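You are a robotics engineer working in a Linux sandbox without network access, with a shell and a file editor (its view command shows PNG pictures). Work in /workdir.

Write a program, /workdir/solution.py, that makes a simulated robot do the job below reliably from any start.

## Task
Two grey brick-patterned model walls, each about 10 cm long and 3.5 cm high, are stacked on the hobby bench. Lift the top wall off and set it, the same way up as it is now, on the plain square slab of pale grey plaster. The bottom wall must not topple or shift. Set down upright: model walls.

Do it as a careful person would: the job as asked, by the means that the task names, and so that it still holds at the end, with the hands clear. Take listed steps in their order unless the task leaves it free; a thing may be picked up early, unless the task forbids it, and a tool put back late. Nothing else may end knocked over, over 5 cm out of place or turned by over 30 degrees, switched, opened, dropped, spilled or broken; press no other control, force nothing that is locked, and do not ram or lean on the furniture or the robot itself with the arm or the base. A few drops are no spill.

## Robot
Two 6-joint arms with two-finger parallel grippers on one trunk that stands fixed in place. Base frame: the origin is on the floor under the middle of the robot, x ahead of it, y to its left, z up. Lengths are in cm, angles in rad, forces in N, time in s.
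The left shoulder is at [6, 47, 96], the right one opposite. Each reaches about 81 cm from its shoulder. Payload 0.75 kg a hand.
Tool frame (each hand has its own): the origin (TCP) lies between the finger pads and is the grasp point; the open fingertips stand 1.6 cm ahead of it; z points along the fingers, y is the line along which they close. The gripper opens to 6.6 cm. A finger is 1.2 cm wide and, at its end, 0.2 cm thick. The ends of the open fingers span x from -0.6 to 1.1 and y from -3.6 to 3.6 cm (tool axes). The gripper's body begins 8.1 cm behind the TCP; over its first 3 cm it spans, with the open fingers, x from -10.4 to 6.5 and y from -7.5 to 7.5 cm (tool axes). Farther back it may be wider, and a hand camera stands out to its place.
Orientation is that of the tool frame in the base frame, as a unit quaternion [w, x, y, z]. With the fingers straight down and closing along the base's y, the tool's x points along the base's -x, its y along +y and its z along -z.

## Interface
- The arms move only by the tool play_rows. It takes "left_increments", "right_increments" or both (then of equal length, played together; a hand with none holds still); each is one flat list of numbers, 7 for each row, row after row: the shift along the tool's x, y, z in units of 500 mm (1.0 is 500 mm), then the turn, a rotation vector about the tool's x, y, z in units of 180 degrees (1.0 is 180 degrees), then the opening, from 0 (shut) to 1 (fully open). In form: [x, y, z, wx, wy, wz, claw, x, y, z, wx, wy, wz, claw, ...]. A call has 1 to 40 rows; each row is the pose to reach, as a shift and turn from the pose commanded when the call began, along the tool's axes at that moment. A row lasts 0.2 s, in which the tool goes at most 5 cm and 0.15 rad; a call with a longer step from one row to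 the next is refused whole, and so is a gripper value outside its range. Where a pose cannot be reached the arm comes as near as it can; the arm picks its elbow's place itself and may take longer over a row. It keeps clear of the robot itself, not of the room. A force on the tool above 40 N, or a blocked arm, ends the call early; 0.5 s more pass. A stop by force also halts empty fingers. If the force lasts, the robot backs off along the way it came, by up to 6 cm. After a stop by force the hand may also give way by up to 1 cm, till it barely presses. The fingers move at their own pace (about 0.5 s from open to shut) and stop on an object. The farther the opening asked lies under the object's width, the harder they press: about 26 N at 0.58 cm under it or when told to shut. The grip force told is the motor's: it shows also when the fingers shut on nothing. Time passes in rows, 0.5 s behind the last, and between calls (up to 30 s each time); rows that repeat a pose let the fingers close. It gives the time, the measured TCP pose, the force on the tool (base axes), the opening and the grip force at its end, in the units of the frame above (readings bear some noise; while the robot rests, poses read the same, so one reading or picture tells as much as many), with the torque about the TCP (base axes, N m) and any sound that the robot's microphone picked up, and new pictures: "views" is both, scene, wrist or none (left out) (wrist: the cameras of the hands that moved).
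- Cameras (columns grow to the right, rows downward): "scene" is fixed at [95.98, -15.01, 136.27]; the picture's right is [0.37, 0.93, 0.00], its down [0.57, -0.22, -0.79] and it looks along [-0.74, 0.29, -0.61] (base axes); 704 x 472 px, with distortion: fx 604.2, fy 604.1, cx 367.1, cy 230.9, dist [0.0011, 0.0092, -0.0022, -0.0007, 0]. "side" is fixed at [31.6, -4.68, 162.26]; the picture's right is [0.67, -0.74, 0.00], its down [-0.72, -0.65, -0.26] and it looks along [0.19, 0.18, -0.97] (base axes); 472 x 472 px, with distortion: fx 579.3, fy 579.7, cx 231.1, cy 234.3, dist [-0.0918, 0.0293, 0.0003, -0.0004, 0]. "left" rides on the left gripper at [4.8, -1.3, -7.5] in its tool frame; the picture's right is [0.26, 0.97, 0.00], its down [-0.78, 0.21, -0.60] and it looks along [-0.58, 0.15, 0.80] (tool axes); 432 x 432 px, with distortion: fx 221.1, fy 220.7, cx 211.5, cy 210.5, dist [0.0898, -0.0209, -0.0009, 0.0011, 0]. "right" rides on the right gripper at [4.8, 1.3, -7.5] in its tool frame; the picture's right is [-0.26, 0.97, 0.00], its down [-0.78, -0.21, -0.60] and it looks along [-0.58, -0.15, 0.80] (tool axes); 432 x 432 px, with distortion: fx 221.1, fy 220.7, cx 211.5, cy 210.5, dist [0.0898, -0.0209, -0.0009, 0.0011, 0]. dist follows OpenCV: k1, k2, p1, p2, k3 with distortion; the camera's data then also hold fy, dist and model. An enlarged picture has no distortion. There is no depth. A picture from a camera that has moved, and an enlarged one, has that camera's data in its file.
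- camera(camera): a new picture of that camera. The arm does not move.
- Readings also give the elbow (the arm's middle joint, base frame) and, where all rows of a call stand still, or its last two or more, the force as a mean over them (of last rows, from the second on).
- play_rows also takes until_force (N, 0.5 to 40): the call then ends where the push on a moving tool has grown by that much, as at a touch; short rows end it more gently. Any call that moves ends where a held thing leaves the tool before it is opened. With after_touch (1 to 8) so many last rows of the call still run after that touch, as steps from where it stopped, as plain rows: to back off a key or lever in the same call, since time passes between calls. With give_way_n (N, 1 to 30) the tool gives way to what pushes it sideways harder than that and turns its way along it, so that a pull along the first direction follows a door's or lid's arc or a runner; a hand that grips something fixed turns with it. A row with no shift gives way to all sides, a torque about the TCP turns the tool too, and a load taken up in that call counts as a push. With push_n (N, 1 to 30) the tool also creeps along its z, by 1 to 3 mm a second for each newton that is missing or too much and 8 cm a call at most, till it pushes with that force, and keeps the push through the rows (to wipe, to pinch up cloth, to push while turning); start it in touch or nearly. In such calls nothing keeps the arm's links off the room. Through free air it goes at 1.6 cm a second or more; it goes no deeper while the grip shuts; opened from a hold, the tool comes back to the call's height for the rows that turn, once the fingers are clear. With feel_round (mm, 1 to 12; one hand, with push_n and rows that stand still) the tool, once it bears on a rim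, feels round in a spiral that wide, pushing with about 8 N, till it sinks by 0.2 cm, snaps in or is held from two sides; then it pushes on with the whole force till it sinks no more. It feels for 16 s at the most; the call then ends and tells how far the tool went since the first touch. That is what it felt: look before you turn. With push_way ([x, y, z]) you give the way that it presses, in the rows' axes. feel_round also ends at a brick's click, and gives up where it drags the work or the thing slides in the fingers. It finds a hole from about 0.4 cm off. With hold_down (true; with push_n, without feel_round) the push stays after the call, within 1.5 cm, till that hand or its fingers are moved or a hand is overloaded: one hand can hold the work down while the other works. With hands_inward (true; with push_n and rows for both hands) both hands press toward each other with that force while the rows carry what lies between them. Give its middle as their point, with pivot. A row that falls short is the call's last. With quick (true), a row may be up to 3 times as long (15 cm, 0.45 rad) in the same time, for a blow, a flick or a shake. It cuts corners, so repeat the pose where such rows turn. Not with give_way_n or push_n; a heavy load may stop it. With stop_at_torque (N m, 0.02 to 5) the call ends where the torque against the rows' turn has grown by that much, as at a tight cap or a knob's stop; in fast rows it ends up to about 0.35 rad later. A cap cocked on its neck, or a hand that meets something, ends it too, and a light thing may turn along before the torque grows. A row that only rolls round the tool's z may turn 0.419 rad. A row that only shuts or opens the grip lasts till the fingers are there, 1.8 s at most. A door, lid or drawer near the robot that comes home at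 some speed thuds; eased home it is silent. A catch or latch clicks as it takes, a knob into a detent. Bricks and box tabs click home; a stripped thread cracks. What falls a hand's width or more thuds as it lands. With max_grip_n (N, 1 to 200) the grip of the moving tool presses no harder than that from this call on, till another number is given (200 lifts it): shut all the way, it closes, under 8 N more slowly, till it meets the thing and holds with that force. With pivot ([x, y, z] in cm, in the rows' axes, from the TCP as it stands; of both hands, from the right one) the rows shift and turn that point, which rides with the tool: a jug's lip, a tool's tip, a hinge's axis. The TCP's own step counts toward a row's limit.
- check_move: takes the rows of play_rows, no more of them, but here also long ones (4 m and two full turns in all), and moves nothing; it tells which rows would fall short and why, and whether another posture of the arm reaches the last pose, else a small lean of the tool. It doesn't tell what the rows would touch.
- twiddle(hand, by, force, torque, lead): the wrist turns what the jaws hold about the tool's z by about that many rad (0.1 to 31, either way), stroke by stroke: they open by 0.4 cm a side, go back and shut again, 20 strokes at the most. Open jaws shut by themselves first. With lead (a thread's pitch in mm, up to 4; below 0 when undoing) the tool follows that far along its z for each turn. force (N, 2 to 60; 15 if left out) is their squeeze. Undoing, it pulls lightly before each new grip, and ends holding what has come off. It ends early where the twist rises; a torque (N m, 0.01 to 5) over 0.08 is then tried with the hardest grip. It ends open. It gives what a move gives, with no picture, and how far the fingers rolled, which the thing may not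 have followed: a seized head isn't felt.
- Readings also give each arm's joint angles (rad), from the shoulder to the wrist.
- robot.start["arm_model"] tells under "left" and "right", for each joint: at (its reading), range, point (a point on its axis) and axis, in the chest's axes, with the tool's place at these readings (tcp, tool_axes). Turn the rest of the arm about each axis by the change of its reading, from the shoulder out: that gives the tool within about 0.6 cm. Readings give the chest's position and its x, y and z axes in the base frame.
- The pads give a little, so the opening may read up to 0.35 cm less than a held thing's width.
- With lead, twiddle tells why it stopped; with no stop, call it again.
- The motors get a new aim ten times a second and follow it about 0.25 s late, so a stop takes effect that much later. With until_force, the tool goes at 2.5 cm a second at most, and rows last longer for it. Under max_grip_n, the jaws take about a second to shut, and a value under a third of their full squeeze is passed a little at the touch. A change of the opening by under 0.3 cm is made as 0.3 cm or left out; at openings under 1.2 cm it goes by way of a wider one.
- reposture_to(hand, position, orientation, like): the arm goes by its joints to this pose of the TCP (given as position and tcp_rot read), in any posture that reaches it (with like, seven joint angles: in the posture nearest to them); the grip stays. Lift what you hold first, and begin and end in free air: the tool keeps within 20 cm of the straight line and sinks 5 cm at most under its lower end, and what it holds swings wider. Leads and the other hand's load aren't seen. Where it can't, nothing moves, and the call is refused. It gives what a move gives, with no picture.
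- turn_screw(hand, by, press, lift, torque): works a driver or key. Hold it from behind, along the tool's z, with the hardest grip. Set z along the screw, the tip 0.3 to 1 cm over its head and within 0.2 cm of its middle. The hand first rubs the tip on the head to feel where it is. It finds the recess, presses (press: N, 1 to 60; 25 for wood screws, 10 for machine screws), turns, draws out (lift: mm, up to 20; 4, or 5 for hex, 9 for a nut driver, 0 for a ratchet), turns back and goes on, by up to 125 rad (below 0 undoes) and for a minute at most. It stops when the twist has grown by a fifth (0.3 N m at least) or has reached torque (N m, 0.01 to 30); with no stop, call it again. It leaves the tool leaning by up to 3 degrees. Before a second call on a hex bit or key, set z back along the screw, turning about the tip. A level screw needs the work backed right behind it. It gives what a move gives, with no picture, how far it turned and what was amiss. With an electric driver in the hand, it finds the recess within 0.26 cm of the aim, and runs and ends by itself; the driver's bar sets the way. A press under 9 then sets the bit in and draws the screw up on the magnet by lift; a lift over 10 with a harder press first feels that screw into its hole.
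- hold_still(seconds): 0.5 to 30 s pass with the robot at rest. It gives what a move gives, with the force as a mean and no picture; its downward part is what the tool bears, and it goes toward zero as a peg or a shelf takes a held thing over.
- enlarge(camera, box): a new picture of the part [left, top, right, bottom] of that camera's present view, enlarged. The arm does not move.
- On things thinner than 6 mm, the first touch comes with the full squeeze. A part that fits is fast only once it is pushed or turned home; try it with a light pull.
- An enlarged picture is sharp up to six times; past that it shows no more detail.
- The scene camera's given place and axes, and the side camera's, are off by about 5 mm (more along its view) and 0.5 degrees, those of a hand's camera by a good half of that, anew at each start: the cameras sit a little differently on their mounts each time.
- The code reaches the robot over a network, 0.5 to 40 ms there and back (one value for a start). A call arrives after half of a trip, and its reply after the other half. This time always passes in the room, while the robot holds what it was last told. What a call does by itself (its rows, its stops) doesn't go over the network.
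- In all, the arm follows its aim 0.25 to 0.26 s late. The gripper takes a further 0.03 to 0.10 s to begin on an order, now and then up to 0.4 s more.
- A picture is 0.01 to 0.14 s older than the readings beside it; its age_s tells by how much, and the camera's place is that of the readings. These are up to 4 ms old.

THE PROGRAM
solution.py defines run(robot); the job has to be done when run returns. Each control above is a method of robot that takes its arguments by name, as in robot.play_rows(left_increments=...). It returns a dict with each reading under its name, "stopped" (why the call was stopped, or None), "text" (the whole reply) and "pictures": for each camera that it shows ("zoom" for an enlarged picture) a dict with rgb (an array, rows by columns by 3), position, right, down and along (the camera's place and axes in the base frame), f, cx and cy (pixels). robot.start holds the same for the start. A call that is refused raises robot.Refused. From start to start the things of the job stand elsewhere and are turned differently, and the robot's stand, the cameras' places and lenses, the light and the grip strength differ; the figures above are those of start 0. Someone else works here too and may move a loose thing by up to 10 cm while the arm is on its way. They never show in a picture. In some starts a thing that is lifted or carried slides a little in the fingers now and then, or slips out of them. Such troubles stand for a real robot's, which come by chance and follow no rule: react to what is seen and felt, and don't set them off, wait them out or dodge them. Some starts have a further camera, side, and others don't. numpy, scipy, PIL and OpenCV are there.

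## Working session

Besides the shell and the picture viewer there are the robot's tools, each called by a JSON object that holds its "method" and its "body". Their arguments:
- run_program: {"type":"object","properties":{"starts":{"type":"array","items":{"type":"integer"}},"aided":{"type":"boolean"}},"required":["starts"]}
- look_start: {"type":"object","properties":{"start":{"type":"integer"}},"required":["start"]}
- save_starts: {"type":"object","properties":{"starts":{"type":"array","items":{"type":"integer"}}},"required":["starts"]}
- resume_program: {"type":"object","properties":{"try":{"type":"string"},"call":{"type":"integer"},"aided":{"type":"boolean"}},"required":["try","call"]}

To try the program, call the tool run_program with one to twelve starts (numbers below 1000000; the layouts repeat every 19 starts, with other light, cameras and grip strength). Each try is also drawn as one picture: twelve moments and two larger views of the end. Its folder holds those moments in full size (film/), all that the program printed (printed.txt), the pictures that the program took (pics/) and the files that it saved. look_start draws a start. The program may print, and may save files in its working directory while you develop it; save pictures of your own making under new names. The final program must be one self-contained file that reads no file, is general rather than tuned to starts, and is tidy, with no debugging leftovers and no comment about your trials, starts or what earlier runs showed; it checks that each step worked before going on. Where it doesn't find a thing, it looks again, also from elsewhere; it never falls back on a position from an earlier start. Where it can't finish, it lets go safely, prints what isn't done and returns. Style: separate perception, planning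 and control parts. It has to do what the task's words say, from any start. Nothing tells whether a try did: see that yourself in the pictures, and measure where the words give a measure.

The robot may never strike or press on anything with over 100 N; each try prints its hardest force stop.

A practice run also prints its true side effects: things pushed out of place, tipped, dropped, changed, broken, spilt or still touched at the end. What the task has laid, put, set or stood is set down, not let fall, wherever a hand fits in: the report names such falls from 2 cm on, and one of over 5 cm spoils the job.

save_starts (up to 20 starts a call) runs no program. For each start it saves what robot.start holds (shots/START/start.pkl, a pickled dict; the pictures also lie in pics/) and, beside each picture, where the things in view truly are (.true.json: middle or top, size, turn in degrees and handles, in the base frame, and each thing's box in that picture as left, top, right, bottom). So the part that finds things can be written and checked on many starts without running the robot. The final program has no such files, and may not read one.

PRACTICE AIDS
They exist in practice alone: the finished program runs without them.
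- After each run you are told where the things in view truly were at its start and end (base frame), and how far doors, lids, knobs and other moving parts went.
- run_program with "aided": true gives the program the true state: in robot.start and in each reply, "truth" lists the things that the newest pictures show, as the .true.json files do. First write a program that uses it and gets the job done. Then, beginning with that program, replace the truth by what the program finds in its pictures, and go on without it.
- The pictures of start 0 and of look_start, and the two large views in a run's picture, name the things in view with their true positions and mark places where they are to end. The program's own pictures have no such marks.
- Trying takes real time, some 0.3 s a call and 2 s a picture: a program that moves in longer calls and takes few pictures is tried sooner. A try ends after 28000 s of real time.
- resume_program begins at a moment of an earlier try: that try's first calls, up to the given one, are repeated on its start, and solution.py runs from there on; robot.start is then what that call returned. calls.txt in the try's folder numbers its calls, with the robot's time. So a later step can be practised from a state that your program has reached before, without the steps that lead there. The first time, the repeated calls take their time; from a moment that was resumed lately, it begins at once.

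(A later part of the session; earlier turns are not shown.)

```bash
cd /workdir; cat src/d_world.py src/e_plan.py
```

```text
@dataclass
class World:
    """Where the things are believed to be: the top wall, the bottom wall, the slab and the clear bench.
    `missing` names those that were not where they should be."""
    wall: Block
    base: Block
    slab: Block
    bench: ClearBench
    stacked: bool = True
    missing: set = field(default_factory=set)

    @staticmethod
    def split(stack):
        """The top and the bottom wall of a stack."""
        x, y, heading = *stack.pose.origin[:2], stack.pose.heading
        return Block.wall(x, y, heading, BENCH_Z + WALL_SIZE[2]), Block.wall(x, y, heading)

    @property
    def target(self):
        """What a camera is to look for to find the wall: while it is on the stack, the whole stack."""
        if not self.stacked:
            return self.wall
        return Block.wall(*self.base.pose.origin[:2], self.base.pose.heading, storeys=2)

    @target.setter
    def target(self, block):
        self.wall, self.base = self.split(block) if self.stacked else (block, self.base)

    @property
    def wall_on_slab(self):
        """Whether the wall stands upright on the slab, well within its edges."""
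        x, y, z = self.slab.pose.local(self.wall.pose.origin)
        upright = self.wall.pose.axes[2, 2] > 0.995
        return upright and max(abs(x), abs(y)) < 2.5 and abs(z - (SLAB_SIZE[2] + WALL_SIZE[2]) / 2) < 0.5

    def lose(self, name):
        self.missing.add(name)
        raise Setback(f"the {name} is not where it should be")


class Observer:
    """Takes the pictures and keeps the world, and each arm's knowledge of its own hand, up to date."""
    FOUND_AFAR, SURE_AFAR = 0.55, 0.78
    FOUND_NEAR, SURE_NEAR = 0.65, 0.8
    CAMERA_ERROR = 4.0

    def __init__(self, robot, arms):
        self.robot, self.arms = robot, arms
        self.fixed = [name for name in ("scene", "side") if name in robot.start["pictures"]]
        self.world = None
        self.anchored = set()
        self.last_seen = {}

    # ----------------------------------------------------------- from afar

    def fixed_views(self):
        """New pictures of the fixed cameras, without the arms, as (camera, view)."""
        for camera in self.fixed:
            view = View(self.robot.camera(camera=camera)["pictures"][camera])
            for arm in self.arms:
                arm.hide_in(view)
            yield camera, view

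    def survey(self, views):
        """Find the stack and the slab, going through the views until both are beyond doubt."""
        models = {"stack": Block.wall(storeys=2), "slab": Block.slab()}
        finds = {name: [] for name in models}
        for camera, view in views:
            for name, model in models.items():
                score, block = search(view, model)
                finds[name].append((score, block, view))
                if score > self.SURE_AFAR:
                    self.last_seen[camera, name] = block
            best = {name: max(found, key=first) for name, found in finds.items()}
            if len(finds["slab"]) >= len(self.fixed) and min(map(first, best.values())) > self.SURE_AFAR:
                break
        for name in models:
            if first(best[name]) < self.FOUND_AFAR:
                raise Unfinished(f"the {name} is nowhere to be seen")
        stack, slab = (block for _, block, _ in best.values())
        matched = []
        for score, block, view in finds["stack"]:
            if score >= self.FOUND_AFAR and block.pose.apart(stack.pose)[0] < self.CAMERA_ERROR:
                view.camera = view.camera.shifted(stack.pose.origin - block.pose.origin)
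                matched.append(view)
        self.world = World(*World.split(stack), slab, ClearBench(matched, [stack, slab]))
        self.anchored.clear()

    def notice_moves(self):
        """Look with the fixed cameras whether someone has moved the stack or the slab.  Returns their names."""
        world, views, moved = self.world, list(self.fixed_views()), []
        for name, block in [("stack", world.target), ("slab", world.slab)][not world.stacked:]:
            reports = [self.compare(camera, view, name, block) for camera, view in views]
            elsewhere = max(reports, key=first)[1]
            if elsewhere:
                setattr(world, "target" if name == "stack" else name, elsewhere)
                moved.append(name)
        return moved

    def compare(self, camera, view, name, block):
        """How clearly a camera sees a thing, and its new place if the camera last saw it elsewhere."""
        score, seen = search(view, block, block.pose.origin, (MOVE_RANGE, MOVE_RANGE))
        if score < self.SURE_AFAR:
            return score, None
        before = self.last_seen.get((camera, name))
        self.last_seen[camera, name] = seen
        shift = seen.pose.origin - (before or block).pose.origin
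        if np.linalg.norm(shift) < (1.5 if before else self.CAMERA_ERROR):
            return score, None
        return score, block.at(Pose(block.pose.origin + shift, seen.pose.axes))

    def find_slab(self, views):
        """Look for the slab all over the bench."""
        for camera, view in views:
            score, slab = search(view, Block.slab())
            if score > self.SURE_AFAR:
                self.world.slab = self.last_seen[camera, "slab"] = slab
                self.world.missing.discard("slab")
                return
        raise Unfinished("the slab is nowhere to be seen")

    def wall_suspects(self, views):
        """Spots where the wall may be: its last known place, then wherever a view shows something like it."""
        yield self.world.wall.pose.origin * FLAT + BENCH_Z * UP
        for _, view in views:
            view.hide(self.world.base.corners())
            finds = [search(view, Block.wall().resting(axes)) for axes in (UPRIGHT, ON_SIDE, ON_END)]
            score, wall = max(finds, key=first)
            if score > self.FOUND_AFAR:
                yield wall.pose.origin

    def base_stands(self, views):
        """Whether any of the views shows the bottom wall standing in its place."""
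        base = self.world.base
        extent = (self.CAMERA_ERROR, self.CAMERA_ERROR)
        return any(search(view, base, base.pose.origin, extent)[0] > self.FOUND_AFAR for _, view in views)

    # ------------------------------------------------- with a hand camera

    def sight(self, arm, block, others, close, least=FOUND_NEAR):
        """Find a block with an arm's camera, or None.  Since it stands at a known height and
        lean, the picture also tells how the hand truly lies."""
        view = arm.view()
        found = fit(view, block, others, arm.tool, 0.25, 0.015, 0.005) if close else None
        if not close or found.score < least:
            found = locate(view, block, others, arm.tool)
        pose = Pose(found.seen.origin, about(UP, found.own_turn) @ found.guess.pose.axes)
        tool = pose @ found.seen.inverse() @ arm.tool
        back = (arm.tool.origin - tool.origin) * FLAT + (block.pose.origin - pose.origin) * UP
        taken = any(other.distance(pose.origin + back) == 0 for other in others)
        if found.score < least or taken or not arm.accept(tool.shifted(back)):
            return None
        return block.at(pose.shifted(back + self.anchor(arm, block.pose.origin - pose.origin - back)))

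    def anchor(self, arm, drift):
        """At an arm's first sighting, a small drift is the cameras' disagreement and not a move of the thing."""
        if arm in self.anchored or np.linalg.norm(drift) > self.CAMERA_ERROR:
            drift = np.zeros(3)
        for other in set(self.arms) - self.anchored:
            other.shift = other.shift + drift
        self.anchored.add(arm)
        return drift

    def sight_wall(self, arm, close=False, least=FOUND_NEAR):
        """Measure the resting wall.  Returns how far it is from where it was expected."""
        world, before = self.world, self.world.wall
        others = [world.slab, world.base][:2 - world.stacked]
        world.target = self.sight(arm, world.target, others, close, least) or world.lose("wall")
        return world.wall.pose.apart(before.pose)[0]

    def sight_slab(self, arm, close=False):
        world = self.world
        others = [world.base] + [world.wall] * (arm.held is None)
        world.slab = self.sight(arm, world.slab, others, close) or world.lose("slab")

    def sight_hold(self, arm):
        """Make sure that the wall is in the fingers, and measure how it lies in them.  Returns how far it slid."""
        if not arm.feels_wall():
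            raise Setback("the wall is not in the fingers")
        view, wall, others = arm.view(whole=True), arm.load, [self.world.base, self.world.slab]
        motion, agreed = measure(view, wall, others, slide_doubt(wall, arm.tool))
        if agreed > 0.5:
            arm.held = (motion @ wall.pose).inverse() @ arm.tool
        return wall.pose.apart(arm.load.pose)[0]

    def find_wall(self, arm, spot):
        """Look near a spot for the wall, however it may have come to rest.  Returns whether it is found."""
        world = self.world
        score, wall = find_fallen(arm.view(), spot, [world.base, world.slab])
        if score > self.FOUND_NEAR:
            world.wall = with_top_side(laid_flat(wall, [world.base, world.slab]), world.wall.pose)
            world.missing.discard("wall")
        return score > self.FOUND_NEAR


# ================================================================== planning

TILTS = np.radians(np.arange(30, 61, 3))
OFFSETS = np.array([0.0, 0.7, 1.4, 2.1])
SKEWS = np.radians([0] + [side * angle for angle in (2, 4, 6, 9, 12, 15, 19, 24, 30) for side in (1, -1)])
LEAST_SLACK = 0.4
CARRY_GAP = 2.3
RELAY_COST, DETOUR_COST = 8.0, 60.0

# Points on the hand, in the tool frame: the open fingers, and the front of the gripper's body.
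FINGER_POINTS = np.array([[x, side * y, z] for side in (-1, 1)
                          for x, y, z in ((0.8, 3.6, 1.8), (1.3, 4.8, -1.0), (1.8, 5.5, -4.5))])
BODY_POINTS = np.array([[x, share * y, z] for share in (-1.0, -0.5, 0.0, 0.5, 1.0)
                        for x, y, z in ((2.5, 7.5, -8.1), (6.5, 3.5, -8.1), (6.5, 3.5, -11.1), (-11.0, 3.5, -8.1))])
WALL_LINE = np.linspace(-0.42, 0.42, 5)[:, None] * WALL_SIZE[0] * AHEAD


def hold(tilt, offset, face_up=0):
    """The tool in the wall's frame: it points along the wall and down, closes across it, and its pads meet
    `offset` short of the middle.  A wall on its side, with face 1 or -1 up, is held a little above its middle."""
    axes = about(LEFT, np.pi - tilt)
    tool = Pose(0.5 * abs(face_up) * UP - offset * AHEAD - PAD_AHEAD * axes[:, 2], axes)
    return Pose(np.zeros(3), about(AHEAD, -face_up * np.pi / 2)) @ tool


def span(held):
    """The width of the wall between the fingers."""
    return WALL_SIZE[np.argmax(np.abs(held.axes[:, 1]))]


def skewed(tool, skew):
    """The tool, turned about the vertical through its pads."""
    axes = about(UP, skew) @ tool.axes
    return Pose(tool.origin + PAD_AHEAD * (tool.axes - axes)[..., 2], axes)


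def lack(value, enough, scale):
    """The cost of a value that falls short of what is enough."""
    return (np.maximum(enough - value, 0.0) / scale) ** 2


def strain(arm, tools, obstacles):
    """What each of these tool poses costs in reach, joint travel and nearness to things."""
    read = arm.as_read(tools)
    slack = arm.chain.slack(read)
    cost = np.full(slack.shape, np.inf)
    near = slack >= LEAST_SLACK
    tools, slack, joints = tools[near], slack[near], arm.chain.joints(read[near])
    travel = np.minimum(joints - arm.chain.limits[:, 0], arm.chain.limits[:, 1] - joints)[:, [0, 1, 3, 4, 5]].min(1)
    body = tools.place(BODY_POINTS)
    room = body[..., 2].min(1) - BENCH_Z
    for block in obstacles:
        room = np.minimum(room, block.distance(np.concatenate([body, tools.place(FINGER_POINTS)], 1)).min(1))
    total = (lack(slack, 3.0, 0.8) + lack(slack, 2.0, 0.4) + lack(joints[:, 4], 0.6, 0.22) + lack(travel, 0.5, 0.15)
             + lack(-np.abs(joints[:, 3]), -1.9, 0.3) + lack(room, 2.5, 0.8) + lack(room, 1.6, 0.25))
    cost[near] = np.where((travel > 0.05) & (joints[:, 4] > 0.15) & (room > 0.3), total, np.inf)
    return cost


def crowding(walls, obstacles, bench=None):
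    """What each of these poses of the wall costs in nearness to things and to the bench's edge."""
    line = walls.place(WALL_LINE)
    room = np.full(line.shape[:-2], 10.0)
    if bench is not None:
        room = np.minimum(bench.at(line).min(-1), bench.at(walls.origin) - 1.0)
    for block in obstacles:
        flat = line * FLAT + block.pose.origin[2] * UP
        room = np.minimum(room, block.distance(flat).min(-1))
    return np.where(room > 1.6, lack(room, 5.0, 1.4) + lack(room, 2.4, 0.25), np.inf)


def slab_places(world):
    """Poses of the wall on the slab, with their costs: best in the middle and across the corners."""
    steps = np.array([0.0, -0.6, 0.6, -1.2, 1.2])
    x, y, heading = (a.ravel() for a in np.meshgrid(steps, steps, np.radians(np.arange(-180, 180, 4))))
    middle = world.slab.pose.origin + (SLAB_SIZE[2] + WALL_SIZE[2]) / 2 * UP
    walls = Pose.level(middle + np.column_stack([x, y, 0 * x]), heading)
    askew = wrap(heading - world.slab.pose.heading - np.pi / 4, np.pi / 2)
    cost = 2.0 * (x * x + y * y) + 0.8 * askew ** 2 + np.minimum(crowding(walls, [world.base]), 6.0)
    return walls, cost


def bench_places(world, attitude):
    """Poses of the wall on the clear bench between the arms, with their costs."""
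    x, y, heading = np.mgrid[46:68:1.0, -24:24:1.2, -np.pi:np.pi - 0.01:np.pi / 24].reshape(3, -1)
    walls = Pose.level(np.column_stack([x, y, 0 * x]), heading) @ Block.wall().resting(attitude).pose
    cost = crowding(walls, [world.base, world.slab], world.bench)
    return walls[np.isfinite(cost)], cost[np.isfinite(cost)]


@dataclass(frozen=True, eq=False)
class Grasp:
    """Which arm takes the wall, from which end, with what hold, and how far askew the fingers come at it."""
    arm: object
    end: Pose
    held: Pose
    skew: float

    @property
    def loose_opening(self):
        """An opening at which the fingers are just clear of the wall."""
        return min(span(self.held) + 1.0 + 4.0 * abs(self.skew), FULL_OPENING)

    def tool(self, wall):
        return skewed(wall @ self.end @ self.held, self.skew)

    def squared(self, wall):
        """The wall's frame once the fingers have closed on it, with x pointing away from the hand."""
        return self.tool(wall) @ self.held.inverse()


def grip_cost(tilt, offset):
    return ((tilt - np.radians(39)) / np.radians(11)) ** 2 + 2.8 * offset ** 2


def skew_cost(skew, stacked):
    """Fingers that close askew turn the wall, which on the stack drags at the bottom wall."""
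    return np.abs(skew) / 0.03 + lack(-np.abs(skew), -0.17, 0.06) if stacked else np.abs(skew) / 0.1


def best_grasps(arm, world):
    """The ways for this arm to take the wall, with their costs, cheapest first."""
    wall, found = world.wall, []
    stacked = wall.pose.origin[2] > world.base.top + WALL_SIZE[2] / 2 - 0.1
    for end, tilt, offset in product((STILL, HALF_TURN), TILTS, OFFSETS):
        held = hold(tilt, offset, wall.on_side * np.sign((wall.pose @ end).axes[2, 1]))
        costs = strain(arm, skewed(wall.pose @ end @ held, SKEWS), [world.base, world.slab]) + skew_cost(SKEWS, stacked)
        if np.isfinite(costs.min()):
            found.append((costs.min() + grip_cost(tilt, offset), Grasp(arm, end, held, SKEWS[np.argmin(costs)])))
    return sorted(found, key=first)


def onward_costs(arm, world, walls):
    """What it costs this arm to take the wall from each of these poses to the slab, if need be by a detour."""
    places, costs = slab_places(world)
    best = np.full(len(walls.origin), np.inf)
    for tilt, offset in product(TILTS[1::2], OFFSETS[::2]):
        finish = (costs + strain(arm, places @ hold(tilt, offset), [world.base])).min(initial=DETOUR_COST)
        finish += grip_cost(tilt, offset)
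        for end, skew in product((STILL, HALF_TURN), (0.0, -0.2, 0.2, -0.4, 0.4)):
            tools = skewed(walls @ (end @ hold(tilt, offset)), skew)
            best = np.minimum(best, finish + skew_cost(skew, False) + strain(arm, tools, [world.base, world.slab]))
    return best


@dataclass(frozen=True, eq=False)
class Place:
    """A pose for the wall; one on the slab is kept in the slab's frame, so that it follows new sightings."""
    cost: float
    on_slab: bool = False
    local: Pose = STILL

    def pose(self, world):
        return world.slab.pose @ self.local if self.on_slab else self.local


class Destinations:
    """Where an arm can leave the wall: on the slab, or on the bench for the other arm.  A wall that is
    taken up from its side can't be set upright with that hold; it is stood on its end, to be taken anew."""

    def __init__(self, arm, partner, world):
        self.arm, self.world = arm, world
        self.upending = world.wall.on_side
        self.takers = [partner, arm] if self.upending else [partner]
        self.on_slab = slab_places(world)

    @cached_property
    def on_bench(self):
        walls, costs = bench_places(self.world, ON_END if self.upending else UPRIGHT)
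        reached = np.linalg.norm(walls.origin - self.arm.chain.shoulder, axis=1) < self.arm.chain.reach
        return walls[reached], costs[reached]

    @cached_property
    def relays(self):
        walls, costs = self.on_bench
        return walls, costs + RELAY_COST + np.min([onward_costs(arm, self.world, walls) for arm in self.takers], 0)

    def best(self, held, now):
        """The cheapest place, given the tool's pose in the wall's frame and the wall's pose now."""
        place = Place(np.inf)
        if not self.upending:
            cost, wall = self.cheapest(*self.on_slab, held, now, [self.world.base])
            place = Place(cost, True, self.world.slab.pose.inverse() @ wall)
        if place.cost > RELAY_COST:
            place = min(place, self.bench_place(*self.relays, held, now, 0.1), key=lambda place: place.cost)
        return place

    def nearest(self, held, now):
        """A clear place on the bench close by."""
        return self.bench_place(*self.on_bench, held, now, 0.5)

    def bench_place(self, walls, costs, held, now, cost_per_cm):
        costs = costs + cost_per_cm * np.linalg.norm(walls.origin - now.origin, axis=1)
        cost, wall = self.cheapest(walls, costs, held, now, [self.world.base, self.world.slab])
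        return Place(cost, False, wall)

    def cheapest(self, walls, costs, held, now, obstacles):
        if not len(costs):
            return np.inf, STILL
        turning = np.arccos(np.clip(((walls.axes * now.axes).sum((1, 2)) - 1) / 2, -1, 1))
        costs = costs + strain(self.arm, walls @ held, obstacles) + 0.6 * turning
        return costs.min(), walls[np.argmin(costs)]


def choose_grasp(arms, world, at_hand=None):
    """The grasp that begins the cheapest way to the slab, or None.  An arm that is at hand is favoured."""
    least, choice = np.inf, None
    for arm, partner in (arms[::-1], arms) if at_hand is arms[1] else (arms, arms[::-1]):
        destinations = Destinations(arm, partner, world)
        for cost, grasp in best_grasps(arm, world):
            cost += 100.0 * (at_hand is partner)
            if cost < least:
                cost += destinations.best(grasp.held, grasp.squared(world.wall.pose)).cost
                if cost < least:
                    least, choice = cost, grasp
    return choice


def stand_off(tool, back, up):
    """The tool's pose, drawn back level and raised."""
    return tool.shifted(up * UP - back * unit(tool.axes[:, 2] * FLAT))


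def lookout(chain, spot, distance):
    """A pose from which an arm's hand camera has a steep view of a spot, clear of the fingers."""
    x, y, _ = spot - chain.shoulder
    axes = about(UP, np.arctan2(y, x)) @ about(LEFT, np.pi - 0.6)
    return Pose(spot - distance * axes @ [0.1, 0.0, 1.0], axes)


def eased(count):
    """Shares of a way, from above 0 to 1, with a gentle start and end."""
    even = np.arange(1, count + 1) / count
    return even - 0.6 * np.sin(2 * np.pi * even) / (2 * np.pi)


def joint_path(start, goal):
    """Joint angles, one set a row, that move all joints in step."""
    count = int(np.max(np.abs(goal - start) / [0.04, 0.04, 0.06, 0.1, 0.1, 0.1])) + 2
    return start + eased(count)[:, None] * (goal - start)


def level_path(chain, start, goal):
    """Tool poses, one a row, that turn the shortest way and keep the wrist on a straight line."""
    distance, angle = start.apart(goal)
    tools = []
    for share in eased(int(max(distance / 0.9, angle / 0.06)) + 2):
        tool = start.toward(goal, share)
        wrist = (1 - share) * chain.wrist(start) + share * chain.wrist(goal)
        tools.append(tool.shifted((wrist - chain.wrist(tool)) * FLAT))
    return tools


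def carry_path(arm, goal, obstacles):
    """Tool poses that take the held wall to a goal, as low as is safe over the bench and the obstacles."""
    start = arm.as_true(arm.goal)
    if start.axes[2] @ goal.axes[2] > 0.6:
        tools = level_path(arm.chain, start, goal)
    else:
        tools = [arm.as_true(joints) for joints in joint_path(arm.goal, arm.joints_for(goal))]
    points = np.vstack([BODY_POINTS, FINGER_POINTS, Block.wall().at(arm.held.inverse()).lattice(5)])
    places = np.array([tool.origin for tool in tools])
    needed = places[:, 2] + [CARRY_GAP - headroom(tool.place(points), obstacles, 2.5) for tool in tools]
    needed = np.maximum(needed, min(start.origin[2], goal.origin[2]))
    needed[[0, -1]] = np.maximum(needed[[0, -1]], places[[0, -1], 2])
    rows = np.arange(len(tools))
    heights = (needed - 0.4 * np.abs(rows[:, None] - rows)).max(1)
    return [tool.shifted((height - tool.origin[2]) * UP) for tool, height in zip(tools, heights)]
```

```bash
cd /workdir; cat src/f_arm.py src/g_job.py
```

```text
# =================================================================== control

class Arm:
    """One arm: moves it along paths and knows where its fingers truly are.

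    The joints stick, so each is aimed a little beyond its goal, by a lead that is
    learnt for either direction.  The fingers lie off their reading by `flex`, in the
    tool frame, and by `shift`; both come from the hand camera.
    """
    SAG = np.array([0.0, 0.015, 0.0, 0.0, 0.005, 0.0])
    PLAY = np.array([0.004, 0.041, 0.0115, 0.004, 0.0075, 0.002])
    LOAD = np.array([0.0, 0.006, 0.001, 0.0, 0.001, 0.0])
    ENCODER_STEP = 0.0015
    STRETCHED, STALLS = 2.5, 6
    MOST_FLEX = 3.0, 0.2

    def __init__(self, robot, side):
        self.robot, self.side = robot, side
        self.chain = Chain(robot.start, side)
        self.reading = robot.start
        self.command = None
        self.way = np.ones(6)
        self.middle, self.goal = -self.SAG, self.joints
        self.opening = FULL_OPENING
        self.shift, self.flex = np.zeros(3), STILL
        self.held = None
        picture = robot.start["pictures"].get(side) or robot.camera(camera=side)["pictures"][side]
        self.mount = self.tool.inverse() @ View(picture).camera
        self.calibrated = self.calibrate(picture)

    # ------------------------------------------------------------ readings

    @property
    def joints(self):
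        return np.array(self.reading[self.side + "_joint angles"])[Chain.MOVING]

    @property
    def width(self):
        return self.reading[self.side + "_grip_width"]

    @property
    def tool(self):
        return self.as_true(self.joints)

    @property
    def load(self):
        """The held wall, where it is now."""
        return Block.wall().at(self.tool @ self.held.inverse())

    def feels_wall(self):
        return self.held is not None and self.opening == 0.0 and abs(self.width - span(self.held)) < 0.6

    def as_true(self, joints):
        return (self.chain.tool(joints) @ self.flex).shifted(self.shift)

    def as_read(self, tool):
        return tool.shifted(-self.shift) @ self.flex.inverse()

    def accept(self, tool):
        """Take note that the fingers truly are in this pose, if they can be that far from their reading."""
        flex = self.chain.tool(self.joints).inverse() @ tool.shifted(-self.shift)
        credible = np.less(STILL.apart(flex), self.MOST_FLEX).all()
        if credible:
            self.flex = flex
        return credible

    def calibrate(self, picture):
        mount, agreed = calibrate_mount(picture, self.mount, self.width)
        if agreed > 0.7:
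            self.mount = mount
        return agreed > 0.7

    def view(self, whole=False):
        """A new picture of the hand camera: whole, or without the fingers and what they hold."""
        picture = self.robot.camera(camera=self.side)["pictures"][self.side]
        if not self.calibrated and self.held is None:
            self.calibrated = self.calibrate(picture)
        view = View(picture, self.tool @ self.mount)
        if not whole:
            hide_fingers(view, self.tool, self.width)
            if self.held is not None:
                view.hide(self.load.corners())
        return view

    def hide_in(self, view):
        """Leave this arm out of another camera's picture."""
        cube = 5.0 * np.array(list(product((-1, 1), repeat=3)))
        tool = self.tool
        ends = [self.chain.shoulder, self.chain.elbow(self.joints), self.chain.wrist(tool), tool.place(-13.0 * UP)]
        for inner, outer in zip(ends, ends[1:]):
            view.hide(np.vstack([inner + cube, outer + cube]))
        view.hide(tool.place(np.array(list(product((-10.4, 4.0), (-7.5, 7.5), (-8.0, -14.0))))))
        for fingers in np.split(FINGER_POINTS, 2):
            view.hide(tool.place(np.vstack([fingers, fingers * [-1, 0.8, 1], fingers - 4 * UP])), 5)
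        if self.held is not None:
            view.hide(self.load.corners(), 5)

    # --------------------------------------------------------------- moves

    def take_command(self):
        """Command the present pose outright, since rows count from the pose last commanded."""
        joints = self.joints + self.middle
        pose = self.chain.drawn_in(self.chain.tool(joints), LEAST_SLACK / 2)
        x, y, z, w = Rotation.from_matrix(pose.axes).as_quat()
        self.reading = self.robot.reposture_to(hand=self.side, position=pose.origin.tolist(), orientation=[w, x, y, z],
                                               like=np.insert(joints, 2, 0.0).tolist())
        self.command, self.goal = pose, self.joints

    def play_poses(self, poses):
        """Command these poses one a row, in finer rows where they lie too far apart."""
        rows, last = [], self.command
        for pose in poses:
            distance, angle = last.apart(pose)
            count = int(max(distance / 4.5, angle / 0.14)) + 1
            rows += [last.toward(pose, (k + 1) / count) for k in range(count)]
            last = pose
        for begin in range(0, len(rows), 40):
            batch = rows[begin:begin + 40]
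            steps = [self.command.inverse() @ pose for pose in batch]
            numbers = [[*step.origin / 50, *turn_of(step.axes) / np.pi, self.opening / FULL_OPENING] for step in steps]
            self.reading = self.robot.play_rows(**{self.side + "_increments": np.ravel(numbers).tolist()})
            self.command = batch[-1]
            if self.reading["stopped"]:
                self.command, self.goal = None, self.joints
                raise Setback(self.reading["stopped"])

    def follow(self, path, learn=True):
        """Go through these joint angles, one set a row.  In a stretched arm the joints' own
        friction can read as a great force; such a stop is passed by going on from there."""
        for stops_left in range(self.STALLS, -1, -1):
            try:
                return self.drive(path, learn)
            except Setback:
                stretched = self.chain.slack(self.chain.tool(self.joints)) < self.STRETCHED
                if not (stops_left and stretched and (self.held is None or self.feels_wall())):
                    raise
                path = path[np.argmin(np.linalg.norm(np.subtract(path, self.joints), axis=1)):]

    def drive(self, path, learn):
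        if self.command is None:
            self.take_command()
        path = np.vstack([self.goal, path])
        ways = np.sign(np.diff(path, axis=0))
        moving = (np.ptp(path, axis=0) > self.ENCODER_STEP) | (ways == self.way).all(0)
        path, ways = np.where(moving, path, path[0]), np.where(moving, ways, self.way)
        aims = path + self.middle - (self.held is not None) * self.LOAD + np.vstack([ways[0], ways]) * self.PLAY / 2
        self.play_poses([self.chain.tool(aim) for aim in [*aims, aims[-1]]])
        self.goal, self.way = path[-1], ways[-1]
        if learn:
            missing = 0.75 * np.clip(self.goal - self.joints, -0.025, 0.025)
            self.middle, self.goal = self.middle + missing, self.goal - missing

    def joints_for(self, tool):
        return self.chain.joints(self.chain.drawn_in(self.as_read(tool), LEAST_SLACK / 2))

    def swing(self, tool):
        """Go to a pose through free air, all joints in step."""
        self.follow(joint_path(self.goal, self.joints_for(tool)))

    def glide(self, tool, pace=0.8, learn=True):
        """Go to a pose in a straight line, by about `pace` cm a row."""
        start = self.as_true(self.goal)
        distance, angle = start.apart(tool)
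        shares = eased(int(max(distance, 15 * angle) / pace) + 1)
        self.follow([self.joints_for(start.toward(tool, share)) for share in shares], learn)

    def settle(self, tool, within=0.15):
        """Close in on a pose, and make sure that the arm has got near it."""
        for _ in range(3):
            distance, angle = self.tool.apart(tool)
            if max(distance, 8 * angle) < within:
                return
            self.glide(tool)
        if self.tool.apart(tool)[0] > 0.7:
            raise Setback(f"the {self.side} hand doesn't get to its place")

    def grip(self, opening):
        if self.command is None:
            self.take_command()
        self.opening = opening
        self.play_poses([self.command] * 3)

    def release(self):
        """Open gently, so that the wall can settle between the fingers."""
        self.grip(span(self.held) + 0.8)
        self.held = None
        self.grip(FULL_OPENING)

    def relax(self):
        """Stop pressing: aim the joints at where they are."""
        self.goal = self.joints
        self.play_poses([self.chain.tool(self.goal + self.middle)] * 2)

    def rise(self, height):
        """Back off upward until the fingers are at this height."""
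        tool = self.tool
        climb = height - tool.origin[2]
        if climb > 0.5:
            self.glide(tool.shifted(climb * (UP - 0.5 * tool.axes[:, 2] * FLAT)), pace=1.2)

    def travel(self, tool):
        """Go to a pose that is well above the bench, by way of free air."""
        if self.tool.apart(tool)[0] > 4.0:
            self.rise(min(BENCH_Z + 15.0, tool.origin[2]))
        self.swing(tool)

    def park(self):
        home = Pose(self.chain.shoulder + [27.0, 5.0 * self.chain.sign, 10.0], about(LEFT, np.pi))
        if self.tool.apart(home)[0] > 6.0:
            self.travel(home)


class Job:
    """The steps of the job, each checked before the next, and the ways back from a setback."""
    ROUNDS = 14
    FAR, NEAR = (10.0, 8.0), (3.0, 3.5)
    HOVER, TOUCH_LAG, LONG_SLIDE = 2.5, 0.45, 1.2

    def __init__(self, robot):
        self.arms = [Arm(robot, side) for side in ("left", "right")]
        self.observer = Observer(robot, self.arms)

    @property
    def world(self):
        return self.observer.world

    @property
    def partner(self):
        return self.arms[self.arm is self.arms[0]]

    def do(self):
        self.observer.survey(self.outlooks())
        setback = False
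        for _ in range(self.ROUNDS):
            try:
                if setback:
                    self.recover()
                    setback = False
                if self.arm.held is None and self.world.wall_on_slab:
                    return self.finish()
                if self.arm.held is None:
                    self.take()
                self.deliver()
            except Setback as trouble:
                print(f"Setback: {trouble}.")
                setback = True
        raise Unfinished("there were too many setbacks")

    def outlooks(self):
        """Views of the bench from afar, each from elsewhere or with the arms out of the way."""
        yield from self.observer.fixed_views()
        for arm in self.arms:
            arm.park()
        yield from self.observer.fixed_views()
        for arm in self.arms:
            arm.travel(lookout(arm.chain, WORK_MIDDLE - 8.0 * arm.chain.sign * LEFT, 32.0))
            view = arm.view()
            arm.park()
            yield arm.side, view

    # -------------------------------------------------------------- taking

    def take(self):
        """Approach in stages, with a look at each, grip the wall and lift it."""
        world, grasp = self.world, self.plan_grasp()
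        arm = self.arm = grasp.arm
        self.partner.park()
        arm.travel(stand_off(grasp.tool(world.wall.pose), *self.FAR))
        if "stack" in self.observer.notice_moves():
            raise Setback("the stack has been moved")
        self.look_at_wall()
        arm.glide(stand_off(self.plan_grasp(arm).tool(world.wall.pose), *self.NEAR), pace=1.2)
        self.look_at_wall()
        grasp = self.plan_grasp(arm)
        arm.settle(stand_off(grasp.tool(world.wall.pose), *self.NEAR), within=0.4)
        arm.settle(grasp.tool(world.wall.pose), within=0.2)
        self.look_at_wall(close=True)
        self.lift(grasp)

    def plan_grasp(self, at_hand=None):
        grasp = choose_grasp(self.arms, self.world, at_hand)
        if grasp is None:
            raise Unfinished("no arm can take the wall where it is")
        if at_hand not in (None, grasp.arm):
            raise Setback("the wall is out of this arm's reach")
        return grasp

    def look_at_wall(self, close=False):
        if self.observer.sight_wall(self.arm, close) > (1.0 if close else 2.5):
            raise Setback("the wall has been moved")

    def lift(self, grasp):
        """Grip the wall and lift it.  If it slides far down in the fingers, put it back and take a fresh hold."""
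        arm, world = self.arm, self.world
        tool, wall = grasp.tool(world.wall.pose), grasp.squared(world.wall.pose)
        for tries_left in (2, 1, 0):
            arm.settle(tool)
            arm.grip(grasp.loose_opening)
            arm.grip(0.0)
            arm.held, world.stacked = wall.inverse() @ arm.tool, False
            if not arm.feels_wall():
                raise Setback("the fingers did not close on the wall")
            arm.glide(arm.tool.shifted(CARRY_GAP * UP), pace=0.5)
            if self.observer.sight_hold(arm) < self.LONG_SLIDE or not tries_left:
                return
            self.set_down(wall)
            arm.release()

    # ---------------------------------------------------------- delivering

    def deliver(self):
        """Carry the wall to the slab, or to the bench for the next leg of its way, and stand it there."""
        arm, world, observer = self.arm, self.world, self.observer
        observer.notice_moves()
        for _ in range(4):
            place = self.plan_place()
            self.carry(place)
            if "slab" in observer.notice_moves():
                continue
            if place.on_slab:
                observer.sight_slab(arm)
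            if arm.load.pose.apart(place.pose(world).shifted(self.HOVER * UP))[0] < 1.5:
                break
        else:
            raise Setback("the wall's place is hard to come at")
        self.put_down(place)
        observer.sight_wall(arm, least=observer.SURE_NEAR)
        if place.on_slab:
            observer.sight_slab(arm)
        arm.park()

    def plan_place(self, aside=False):
        """The best place for the held wall: on its way to the slab or, aside, the nearest clear one."""
        arm, places = self.arm, Destinations(self.arm, self.partner, self.world)
        place = places.nearest(arm.held, arm.load.pose) if aside else places.best(arm.held, arm.load.pose)
        if not np.isfinite(place.cost):
            raise Unfinished("there is no place within reach to stand the wall")
        return place

    def carry(self, place):
        arm, world = self.arm, self.world
        goal = place.pose(world).shifted(self.HOVER * UP) @ arm.held
        arm.follow([arm.joints_for(tool) for tool in carry_path(arm, goal, [world.base, world.slab])])
        self.observer.sight_hold(arm)

    def put_down(self, place):
        """From just above a place, take a last look, stand the wall there and draw the fingers back."""
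        arm, world = self.arm, self.world
        arm.glide(place.pose(world).shifted(1.5 * UP) @ arm.held)
        self.observer.sight_hold(arm)
        if place.on_slab:
            self.observer.sight_slab(arm, close=True)
        self.set_down(place.pose(world))
        arm.release()
        arm.glide(stand_off(arm.tool, 3.0, 4.0))
        arm.glide(stand_off(arm.tool, 7.0, 5.0), pace=1.2)

    def set_down(self, wall):
        """Lower the wall in small steps till the arm stops following: then the wall is borne."""
        arm = self.arm
        goal = wall @ arm.held
        above = min(arm.tool.origin[2] - goal.origin[2], 1.0)
        arm.glide(goal.shifted(max(above, 0.3) * UP))
        for height in np.arange(above - 0.4, -2.0, -0.3):
            arm.glide(goal.shifted(height * UP), learn=False)
            reached = arm.tool.origin[2] - goal.origin[2]
            if reached - height > self.TOUCH_LAG and reached < 0.9:
                arm.relax()
                self.world.wall = self.world.wall.at(wall)
                return
            if reached - height > 3 * self.TOUCH_LAG:
                break
        raise Setback("the wall is not borne at the height that it should be")

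    def put_aside(self):
        place = self.plan_place(aside=True)
        self.carry(place)
        self.put_down(place)

    # -------------------------------------------------- setbacks and the end

    def recover(self):
        """Back away from the trouble, and look for whatever is missing."""
        arm, world = self.arm, self.world
        if arm.feels_wall():
            arm.rise(arm.tool.origin[2] + 1.5)
            self.observer.sight_hold(arm)
            if "slab" not in world.missing:
                return
            self.put_aside()
        self.withdraw()
        if world.stacked and world.missing:
            self.observer.survey(self.outlooks())
            return
        if "wall" in world.missing:
            self.find_wall()
        if "slab" in world.missing:
            self.observer.find_slab(self.outlooks())

    def withdraw(self):
        """Open the fingers and raise them; a wall that they should have held is missing."""
        arm, world = self.arm, self.world
        if arm.held is not None:
            world.wall, arm.held = arm.load, None
            world.missing.add("wall")
        arm.grip(FULL_OPENING)
        arm.rise(BENCH_Z + 14.0)

    def find_wall(self):
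        for spot in self.observer.wall_suspects(self.outlooks()):
            self.partner.park()
            self.arm.travel(lookout(self.arm.chain, spot, 15.0))
            if self.observer.find_wall(self.arm, spot):
                return
        raise Unfinished("the top wall is nowhere to be seen")

    def finish(self):
        self.arm.park()
        if not self.observer.base_stands(self.outlooks()):
            print("The bottom wall can't be seen standing in its place.")
        print("The top wall stands on the slab.")

    def give_up(self, errors):
        """Stand the wall aside if it is held, let go and take the hands away, as far as each of these works."""
        steps = [self.put_aside] * self.arm.feels_wall() + [self.withdraw] + [arm.park for arm in self.arms]
        for step in steps:
            with suppress(*errors):
                step()


def run(robot):
    job, errors = Job(robot), (Unfinished, Setback, robot.Refused)
    try:
        job.do()
    except errors as reason:
        print(f"Not done: the top wall does not stand on the slab, since {reason}.")
        job.give_up(errors)
```

```bash
cd /workdir; cat build.sh; ls dev; cat dev/debug.py dev/t8.py dev/t9.py dev/gather.py dev/drop.py dev/ed.py dev/lib.py
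```

```text
#!/bin/bash
# ./build.sh -> practice build with logging;  ./build.sh final -> plain program;  ./build.sh FIXTURE 'SETTINGS' -> with dev/FIXTURE.py
cd /workdir
if [ "$1" = final ]; then cat src/*.py > solution.py; else cat src/*.py dev/debug.py > solution.py; fi
if [ -n "$1" -a "$1" != final ]; then echo "$2" >> solution.py; cat dev/$1.py >> solution.py; fi
python3 -c "import ast;ast.parse(open('solution.py').read())"
colours.py
debug.py
drop.py
ed.py
explore1.py
explore2.py
explore3.py
explore4.py
fing0.py
fingfit.py
gather.py
head.py
kin.py
leads.py
lib.py
noise.py
plot2.py
reach.py
relief.py
sheet.py
show_search.py
solution_013.py
src_013
src_018
t1.py
t10.py
t2.py
t3.py
t4.py
t5.py
t6.py
t7.py
t8.pkl
t8.py
t9.py
test_chain.py
test_hand.py
test_map.py
test_plan.py
test_search.py
when.py


# ---- development only
import pickle, time as _t
np.set_printoptions(suppress=True, precision=2, linewidth=170)
_LOG = []
import builtins
_TR = open("trace.txt", "w")
def print(*a):
    builtins.print(*a, file=_TR, flush=True)
    if not str(a[0]).startswith((" ", "depth", "place")): builtins.print(*a)
def _draw(view, blocks):
    im = view.rgb[..., ::-1].astype(np.uint8).copy(); im[view.open == 0, 0] //= 2
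    for b, c in zip(blocks, [(255, 0, 255), (0, 255, 0), (0, 0, 255)]):
        p, _, _, rim = b.outline(view.eye, 0.3); j = b.joints(view.eye, 0.4)[0]
        for q in view.project(np.vstack([p[rim>0], j])): cv2.circle(im, tuple(np.round(q).astype(int).tolist()), 0 if c[0] else 1, c, -1)
    return im
_measure = measure
_N = [0]
def measure(view, block, others, spread, *a, **k):
    m, ag = _measure(view, block, others, spread, *a, **k)[:2]
    if _QUIET[0]: return m, ag
    b = block.moved(m); _N[0] += 1
    print(f"   measure#{_N[0]} {'slab' if not block.bricks else 'wall' if block.size[2] < 5 else 'stack'} shift", b.pose.origin - block.pose.origin, "turn", np.degrees(turn_of(m.axes)), "agreed %.2f" % ag)
    im = _draw(view, [block, b]); cv2.putText(im, f"{_N[0]} {ag:.2f}", (5, 425), 0, .7, (255, 255, 255), 2); cv2.imwrite(f"m{_N[0]:02d}.jpg", im)
    _LOG.append(dict(kind="measure", truth=_T[0], n=_N[0], rgb=view.rgb.astype(np.uint8), open=view.open, camera=(view.camera.origin, view.camera.axes), focal=view.focal, centre=view.centre, dist=view.dist,
                     blocks=[(x.pose.origin, x.pose.axes, x.size, x.rounding, x.bricks) for x in [block, *others]], spread=spread, agreed=ag, motion=(m.origin, m.axes)))
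    return m, ag
_follow = Arm.drive
def _f(self, path, learn=True):
    q0 = self.joints; goal = np.array(path[-1])
    try: _follow(self, path, learn)
    finally:
        a, b = self.chain.tool(goal), self.chain.tool(self.joints)
        print(f"  t={self.reading['time']} {self.side} rows {len(path)} at", self.tool.origin, "err", b.origin - a.origin, "dq", np.round((self.joints - goal) * 1000).astype(int), "way", self.way.astype(int), "mid", np.round(self.middle * 1000).astype(int), "slack %.1f" % self.chain.slack(a), "F", self.reading[self.side + '_wrist_force'], "w", self.width, self.reading["stopped"] or "")
        if self.reading["stopped"]: print("STOP", self.reading["stopped"][:150], "slack %.1f" % self.chain.slack(b), "w", self.width)
        _LOG.append(dict(kind="follow", side=self.side, q0=q0, goal=goal, q=self.joints, way=self.way, learn=learn, aim=None if self.command is None else self.chain.joints(self.command), text=self.reading["text"]))
Arm.drive = _f
_grip = Arm.grip
def _g(self, o):
    _grip(self, o); print(f"  t={self.reading['time']} grip {o}: width {self.width} force {self.reading[self.side + '_finger_force']} at", self.tool.origin)
Arm.grip = _g
_tc = Arm.take_command
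def _t2(self):
    a = self.tool.origin; _tc(self); print(f"  t={self.reading['time']} sync {self.side} moved", self.tool.origin - a, self.reading["stopped"])
Arm.take_command = _t2
Grasp.__repr__ = lambda g: f"{g.arm.side} span {span(g.held)} tilt {np.degrees(np.arcsin(g.held.axes[0, 2])):.0f} off {-g.held.place(1.2 * UP)[0]:.1f} skew {np.degrees(g.skew):.0f}"
_pg, _pp = Job.plan_grasp, Job.plan_place
def _pg2(self, at_hand=None):
    g = _pg(self, at_hand); print("  grasp", g); _S.append(g); return g
def _pp2(self, aside=False):
    p = _pp(self, aside); print("  place", p.cost, p.on_slab, p.pose(self.world).origin, np.degrees(p.pose(self.world).heading)); return p
_S = []
_lg = Arm.release
def _lg2(self):
    print("leg:", _S[-1], "| slid", "%.1f cm %.0f deg" % (lambda d: (d[0], np.degrees(d[1])))(_S[-1].held.apart(self.held))); _lg(self)
Job.plan_grasp, Job.plan_place, Arm.release = _pg2, _pp2, _lg2
_acc = Arm.accept
def _acc2(self, tool):
    f = self.chain.tool(self.joints).inverse() @ tool.shifted(-self.shift); r = _acc(self, tool)
    print("     flex", self.side, f.origin, np.degrees(turn_of(f.axes)), "q", self.joints[3:], r); return r
Arm.accept = _acc2
_ff = find_fallen
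def find_fallen(view, near, others):
    n = _N[0]; _QUIET[0] = True; r = _ff(view, near, others); _QUIET[0] = False
    _LOG.append(dict(kind="fallen", truth=_T[0], rgb=view.rgb.astype(np.uint8), open=view.open, camera=(view.camera.origin, view.camera.axes), focal=view.focal, centre=view.centre, dist=view.dist,
                     blocks=[(x.pose.origin, x.pose.axes, x.size, x.rounding, x.bricks) for x in [Block.wall(*near[:2]), *others]], spread=None))
    print("fallen %.2f" % r[0], r[1] and (r[1].pose.origin, r[1].pose.axes[2]))
    _N[0] += 1; cv2.imwrite(f"m{_N[0]:02d}.jpg", _draw(view, [others[0], r[1] or others[1]])); return r
_QUIET = [False]
_search = search
def search(view, block, *a):
    r = _search(view, block, *a); print("   search", block.size, "%.2f" % r[0], r[1] and r[1].pose.origin); return r
_nm = Observer.notice_moves
def _nm2(self):
    r = _nm(self)
    if r: print("moved", r)
    return r
Observer.notice_moves = _nm2
_ev = evidence
def evidence(*a):
    r = _ev(*a); _QUIET[0] or print("     evidence %.2f" % r); return r
_run = run
_T = [None]
def run(robot):
    cam = robot.camera
    def camera(**k):
        r = cam(**k); t = r.get("truth")
        if t is not None:
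            t = t["things"] if isinstance(t, dict) else t
            _T[0] = [x for x in t if "wall" in x["name"] or "plaster" in x["name"]]
            print("   truth", [(x["centre"], x["yaw"], x.get("tilt")) for x in _T[0]])
        return r
    robot.camera = camera
    try: _run(robot)
    finally: pickle.dump(_LOG, open("log.pkl", "wb"))
exec(open('/workdir/dev/lib.py').read())
from multiprocessing import Pool
def job(a):
    name,cam,z,B,t=a; t0=time.time(); v=unpack(z); last,base,slab=B
    register(v,[slab,base]); score,w=find_fallen(v,last.pose.origin,base,slab)
    return dict(name=name,cam=cam,camera=(v.camera.origin,v.camera.axes),score=score,pose=w and (w.pose.origin,w.pose.axes),t=time.time()-t0)
if __name__=='__main__':
    A=[(name,cam,z,B,o['wall']) for name,o,B in gathered() for cam,full,z in o['views']]
    with Pool(2) as p: R=p.map(job,A,1)
    pickle.dump(R,open('/workdir/dev/t8.pkl','wb')); print(np.mean([r['t'] for r in R],0))
exec(open('/workdir/dev/lib.py').read())
R=pickle.load(open('/workdir/dev/t8.pkl','rb')); S={n:(o,B) for n,o,B in gathered()}
rows={}
for r in R:
    o,B=S[r['name']]; t=o['wall']; c=np.array(t['centre']); tilt=t.get('tilt') or 0
    if not r['pose']: rows.setdefault(r['name'],[]).append(r['cam'][:2]+' none'+' '*27); continue
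    v=unpack([z for k,f,z in o['views'] if k==r['cam']][0]); v.camera=Pose(*r['camera'])
    w=Block.wall().at(Pose(*r['pose'])); up=np.argmax(abs(w.pose.axes[2]))
    want=2 if abs(tilt-90)>45 else 0 if c[2]>84.5 else 1
    ok=up==want and np.linalg.norm((w.pose.origin-c)[:2])<3.2 and abs(w.pose.origin[2]-c[2])<1.0 and (up==0 or abs(wrap(w.pose.heading-np.radians(t['yaw']),np.pi))<.2)
    rel=relief(v,w); d=rel*w.pose.axes[:,1]
    rows.setdefault(r['name'],[]).append('%s %s %.2f %s dz %4.1f rel %5.2f'%(r['cam'][:2],'ok ' if ok else 'BAD',r['score'],'flat' if w.level else 'prop',w.pose.origin[2]-c[2],d[2] if up==1 else -d[0]))
for k,v in rows.items(): print('%-5s %3d'%(k,S[k][0]['wall'].get('tilt') or 0),' | '.join(v))

# ---- test fixture: drop the wall several times and log all views of it
_rng = [None]; _COUNT = [0]
def _carry2(self, place):
    arm, world = self.arm, self.world
    rng = _rng[0] = _rng[0] or np.random.default_rng(int(abs(arm.robot.start["pictures"]["scene"]["position"][0]) * 100))
    goal = place.pose(world).shifted(self.HOVER * UP) @ arm.held
    path = carry_path(arm, goal, [world.base, world.slab])
    share = [rng.uniform(0, .3), rng.uniform(.2, 1), rng.uniform(.5, 1), rng.uniform(.5, 1)][_COUNT[0]]
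    arm.follow([arm.joints_for(t) for t in path[:int(len(path) * share) + 1]])
    roll = rng.choice([-1, 1]) * rng.uniform(.5, .8) * (_COUNT[0] > 0) * (rng.random() < .6)
    w = arm.load.pose; held = arm.held
    if roll: arm.glide(Pose(w.origin, w.axes @ about(AHEAD, roll)) @ held)
    arm.grip(FULL_OPENING)
    arm.held = w.inverse() @ arm.tool
    _COUNT[0] += 1
    raise Setback("test drop")
Job.carry = _carry2
def _pack(view): return dict(rgb=view.raw, open=view.open, camera=(view.camera.origin, view.camera.axes), focal=view.focal, centre=view.centre, dist=view.dist)
_vi = View.__init__
def _vi2(self, picture, camera=None): _vi(self, picture, camera); self.raw = picture["rgb"]
View.__init__ = _vi2
def _zoom(obs, camera, view, spot, radius):
    mid, half = view.project(spot), radius / view.pixel_size(spot)[0]
    h, w = view.open.shape
    box = np.clip([*(mid - half), *(mid + half)], 0, [w, h, w, h]).astype(int).tolist()
    z = View(obs.robot.enlarge(camera=camera, box=box)["pictures"]["zoom"], view.camera)
    for arm in obs.arms:
        if arm.side == camera: hide_fingers(z, arm.tool, arm.width)
        else: arm.hide_in(z)
    return z
def _fw2(self):
    obs, world = self.observer, self.world
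    self.arm.park(); spot = world.wall.pose.origin * FLAT + (BENCH_Z + 2) * UP
    views = []
    for camera, view in obs.fixed_views(): views.append((camera, _pack(view), _pack(_zoom(obs, camera, view, spot, 15))))
    ts = [t for t in _T[0] if "wall" in t["name"]]
    t = max(ts, key=lambda t: np.linalg.norm(np.array(t["centre"]) - world.base.pose.origin))
    arm = self.arm
    arm.travel(lookout(arm.chain, spot, 28.0)); view = arm.view(); views.append((arm.side, _pack(view), _pack(_zoom(obs, arm.side, view, spot, 15))))
    _LOG.append(dict(kind="gather", views=views, truth=_T[0], wall=t, relief=None, blocks=[(x.pose.origin, x.pose.axes, x.size, x.rounding, x.bricks) for x in [world.wall, world.base, world.slab]]))
    print("fell to", t["centre"], t["yaw"], t.get("tilt"))
    tilt = t.get("tilt") or 0
    if _COUNT[0] >= 4 or min(abs(tilt - a) for a in (0, 90, 180)) > 4 or t["centre"][2] < 80 or 80 < tilt < 100 and t["centre"][2] > 84:
        Job.give_up = lambda *a: None
        raise Unfinished("test end")
    world.wall = Block.wall().at(Pose(np.array(t["centre"], float), about(UP, np.radians(t["yaw"])) @ (ON_SIDE if 80 < tilt < 100 else UPRIGHT)))
    world.missing.discard("wall")
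Job.find_wall = _fw2
World.wall_on_slab = False
_p = print
def print(*a):
    if str(a[0]).startswith(("Setback: test", "STOP")): return builtins.print(*a, file=_TR)
    _p(*a)

# ---- test fixture: let the wall go in mid-carry
_carry = Job.carry
_DROPPED = []
def _carry2(self, place):
    if _DROPPED: return _carry(self, place)
    _DROPPED.append(1)
    arm, world = self.arm, self.world
    rng = np.random.default_rng(int(abs(arm.robot.start["pictures"]["scene"]["position"][0]) * 100))
    goal = place.pose(world).shifted(self.HOVER * UP) @ arm.held
    path = carry_path(arm, goal, [world.base, world.slab])
    n = int(len(path) * rng.uniform(*DROP_SHARE))
    arm.follow([arm.joints_for(t) for t in path[:n]])
    roll = rng.choice([-1, 1]) * rng.uniform(*DROP_ROLL)
    w = arm.load.pose; held = arm.held
    arm.glide(Pose(w.origin, w.axes @ about(AHEAD, roll)) @ held)
    arm.grip(FULL_OPENING)
    arm.held = w.inverse() @ arm.tool
    print("DROP at", w.origin, "heading %.0f roll %.0f" % (np.degrees(w.heading), np.degrees(roll)))
    raise Setback("test drop")
Job.carry = _carry2
def sub(path, old, new, count=1):
    path='/workdir/'+path; s=open(path).read(); assert s.count(old)==count,(path,old,s.count(old)); open(path,'w').write(s.replace(old,new))
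import pickle,glob,json,time,sys
exec(''.join(open(f).read() for f in sorted(glob.glob('/workdir/src/*.py'))))
def truth(i):
    th={}
    for f in glob.glob(f'/workdir/shots/{i}/pics/*.true.json'):
        for t in json.load(open(f))['things']: th[t['name']]=t
    w,b=th['model wall'],th['plaster model base']
    return Block.wall(*w['centre'][:2],np.radians(w['yaw']),storeys=2),Block.slab(*b['centre'][:2],np.radians(b['yaw']))
def nominal(side):
    s=1 if side=='right' else -1
    A=np.column_stack([[-s*0.256,0.967,0],[-0.776,-s*0.205,-0.597],[-0.577,-s*0.153,0.802]]);u,_,v=np.linalg.svd(A)
    return Pose(np.array([4.8,s*1.3,-7.5]),u@v)
def draw(view,blocks,k=1.0,box=None):
    im=view.rgb[...,::-1].astype(np.uint8).copy(); im[view.open==0,0]//=2
    im=cv2.resize(im,None,fx=k,fy=k,interpolation=cv2.INTER_CUBIC)
    for b,c in zip(blocks,[(0,255,0),(255,0,255),(0,0,255),(255,255,0)]):
        p,_,_,rim=b.outline(view.eye,0.3);j=b.joints(view.eye,0.4)[0]
        for q in (view.project(np.vstack([p[rim>0],j]))+.5)*k-.5: cv2.circle(im,tuple(np.round(q).astype(int).tolist()),1,c,-1)
    return im
def load_measure(o):
    cam=Pose(*o['camera']);v=View(dict(rgb=o['rgb'],right=cam.axes[:,0],down=cam.axes[:,1],along=cam.axes[:,2],position=cam.origin,f=o['focal'][0],fy=o['focal'][1],cx=o['centre'][0],cy=o['centre'][1],dist=o['dist']))
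    v.rgb=o['rgb'].astype(np.float32);v.bright=v.rgb.mean(2);v.chroma=v.rgb[...,0]-v.rgb[...,2];v.open=o['open'].copy()
    B=[Block(Pose(a,b),c,d,e) for a,b,c,d,e in o['blocks']]
    return v,B[0],B[1:],o['spread']
def sheet(ims,n=4,k=1.0):
    ims=list(ims)
    while len(ims)%n: ims.append(ims[0]*0)
    im=np.vstack([np.hstack(ims[j:j+n]) for j in range(0,len(ims),n)]);cv2.imwrite('/workdir/v.png',cv2.resize(im,None,fx=k,fy=k,interpolation=cv2.INTER_AREA))
np.set_printoptions(suppress=True,precision=2,linewidth=170)
def unpack(o):
    cam=Pose(*o['camera']);v=View(dict(rgb=o['rgb'],right=cam.axes[:,0],down=cam.axes[:,1],along=cam.axes[:,2],position=cam.origin,f=o['focal'][0],fy=o['focal'][1],cx=o['centre'][0],cy=o['centre'][1],dist=o['dist']))
    v.open=o['open'].copy(); return v
def gathered(pattern='018'):
    for f in sorted(glob.glob(f'/workdir/runs/{pattern}_start*/log.pkl')):
        for k,o in enumerate(x for x in pickle.load(open(f,'rb')) if x['kind']=='gather'):
            if o['wall']['centre'][2]>79: yield f.split('start')[1].split('/')[0]+'.'+str(k),o,[Block(Pose(a,b),c,d,e) for a,b,c,d,e in o['blocks']]
```

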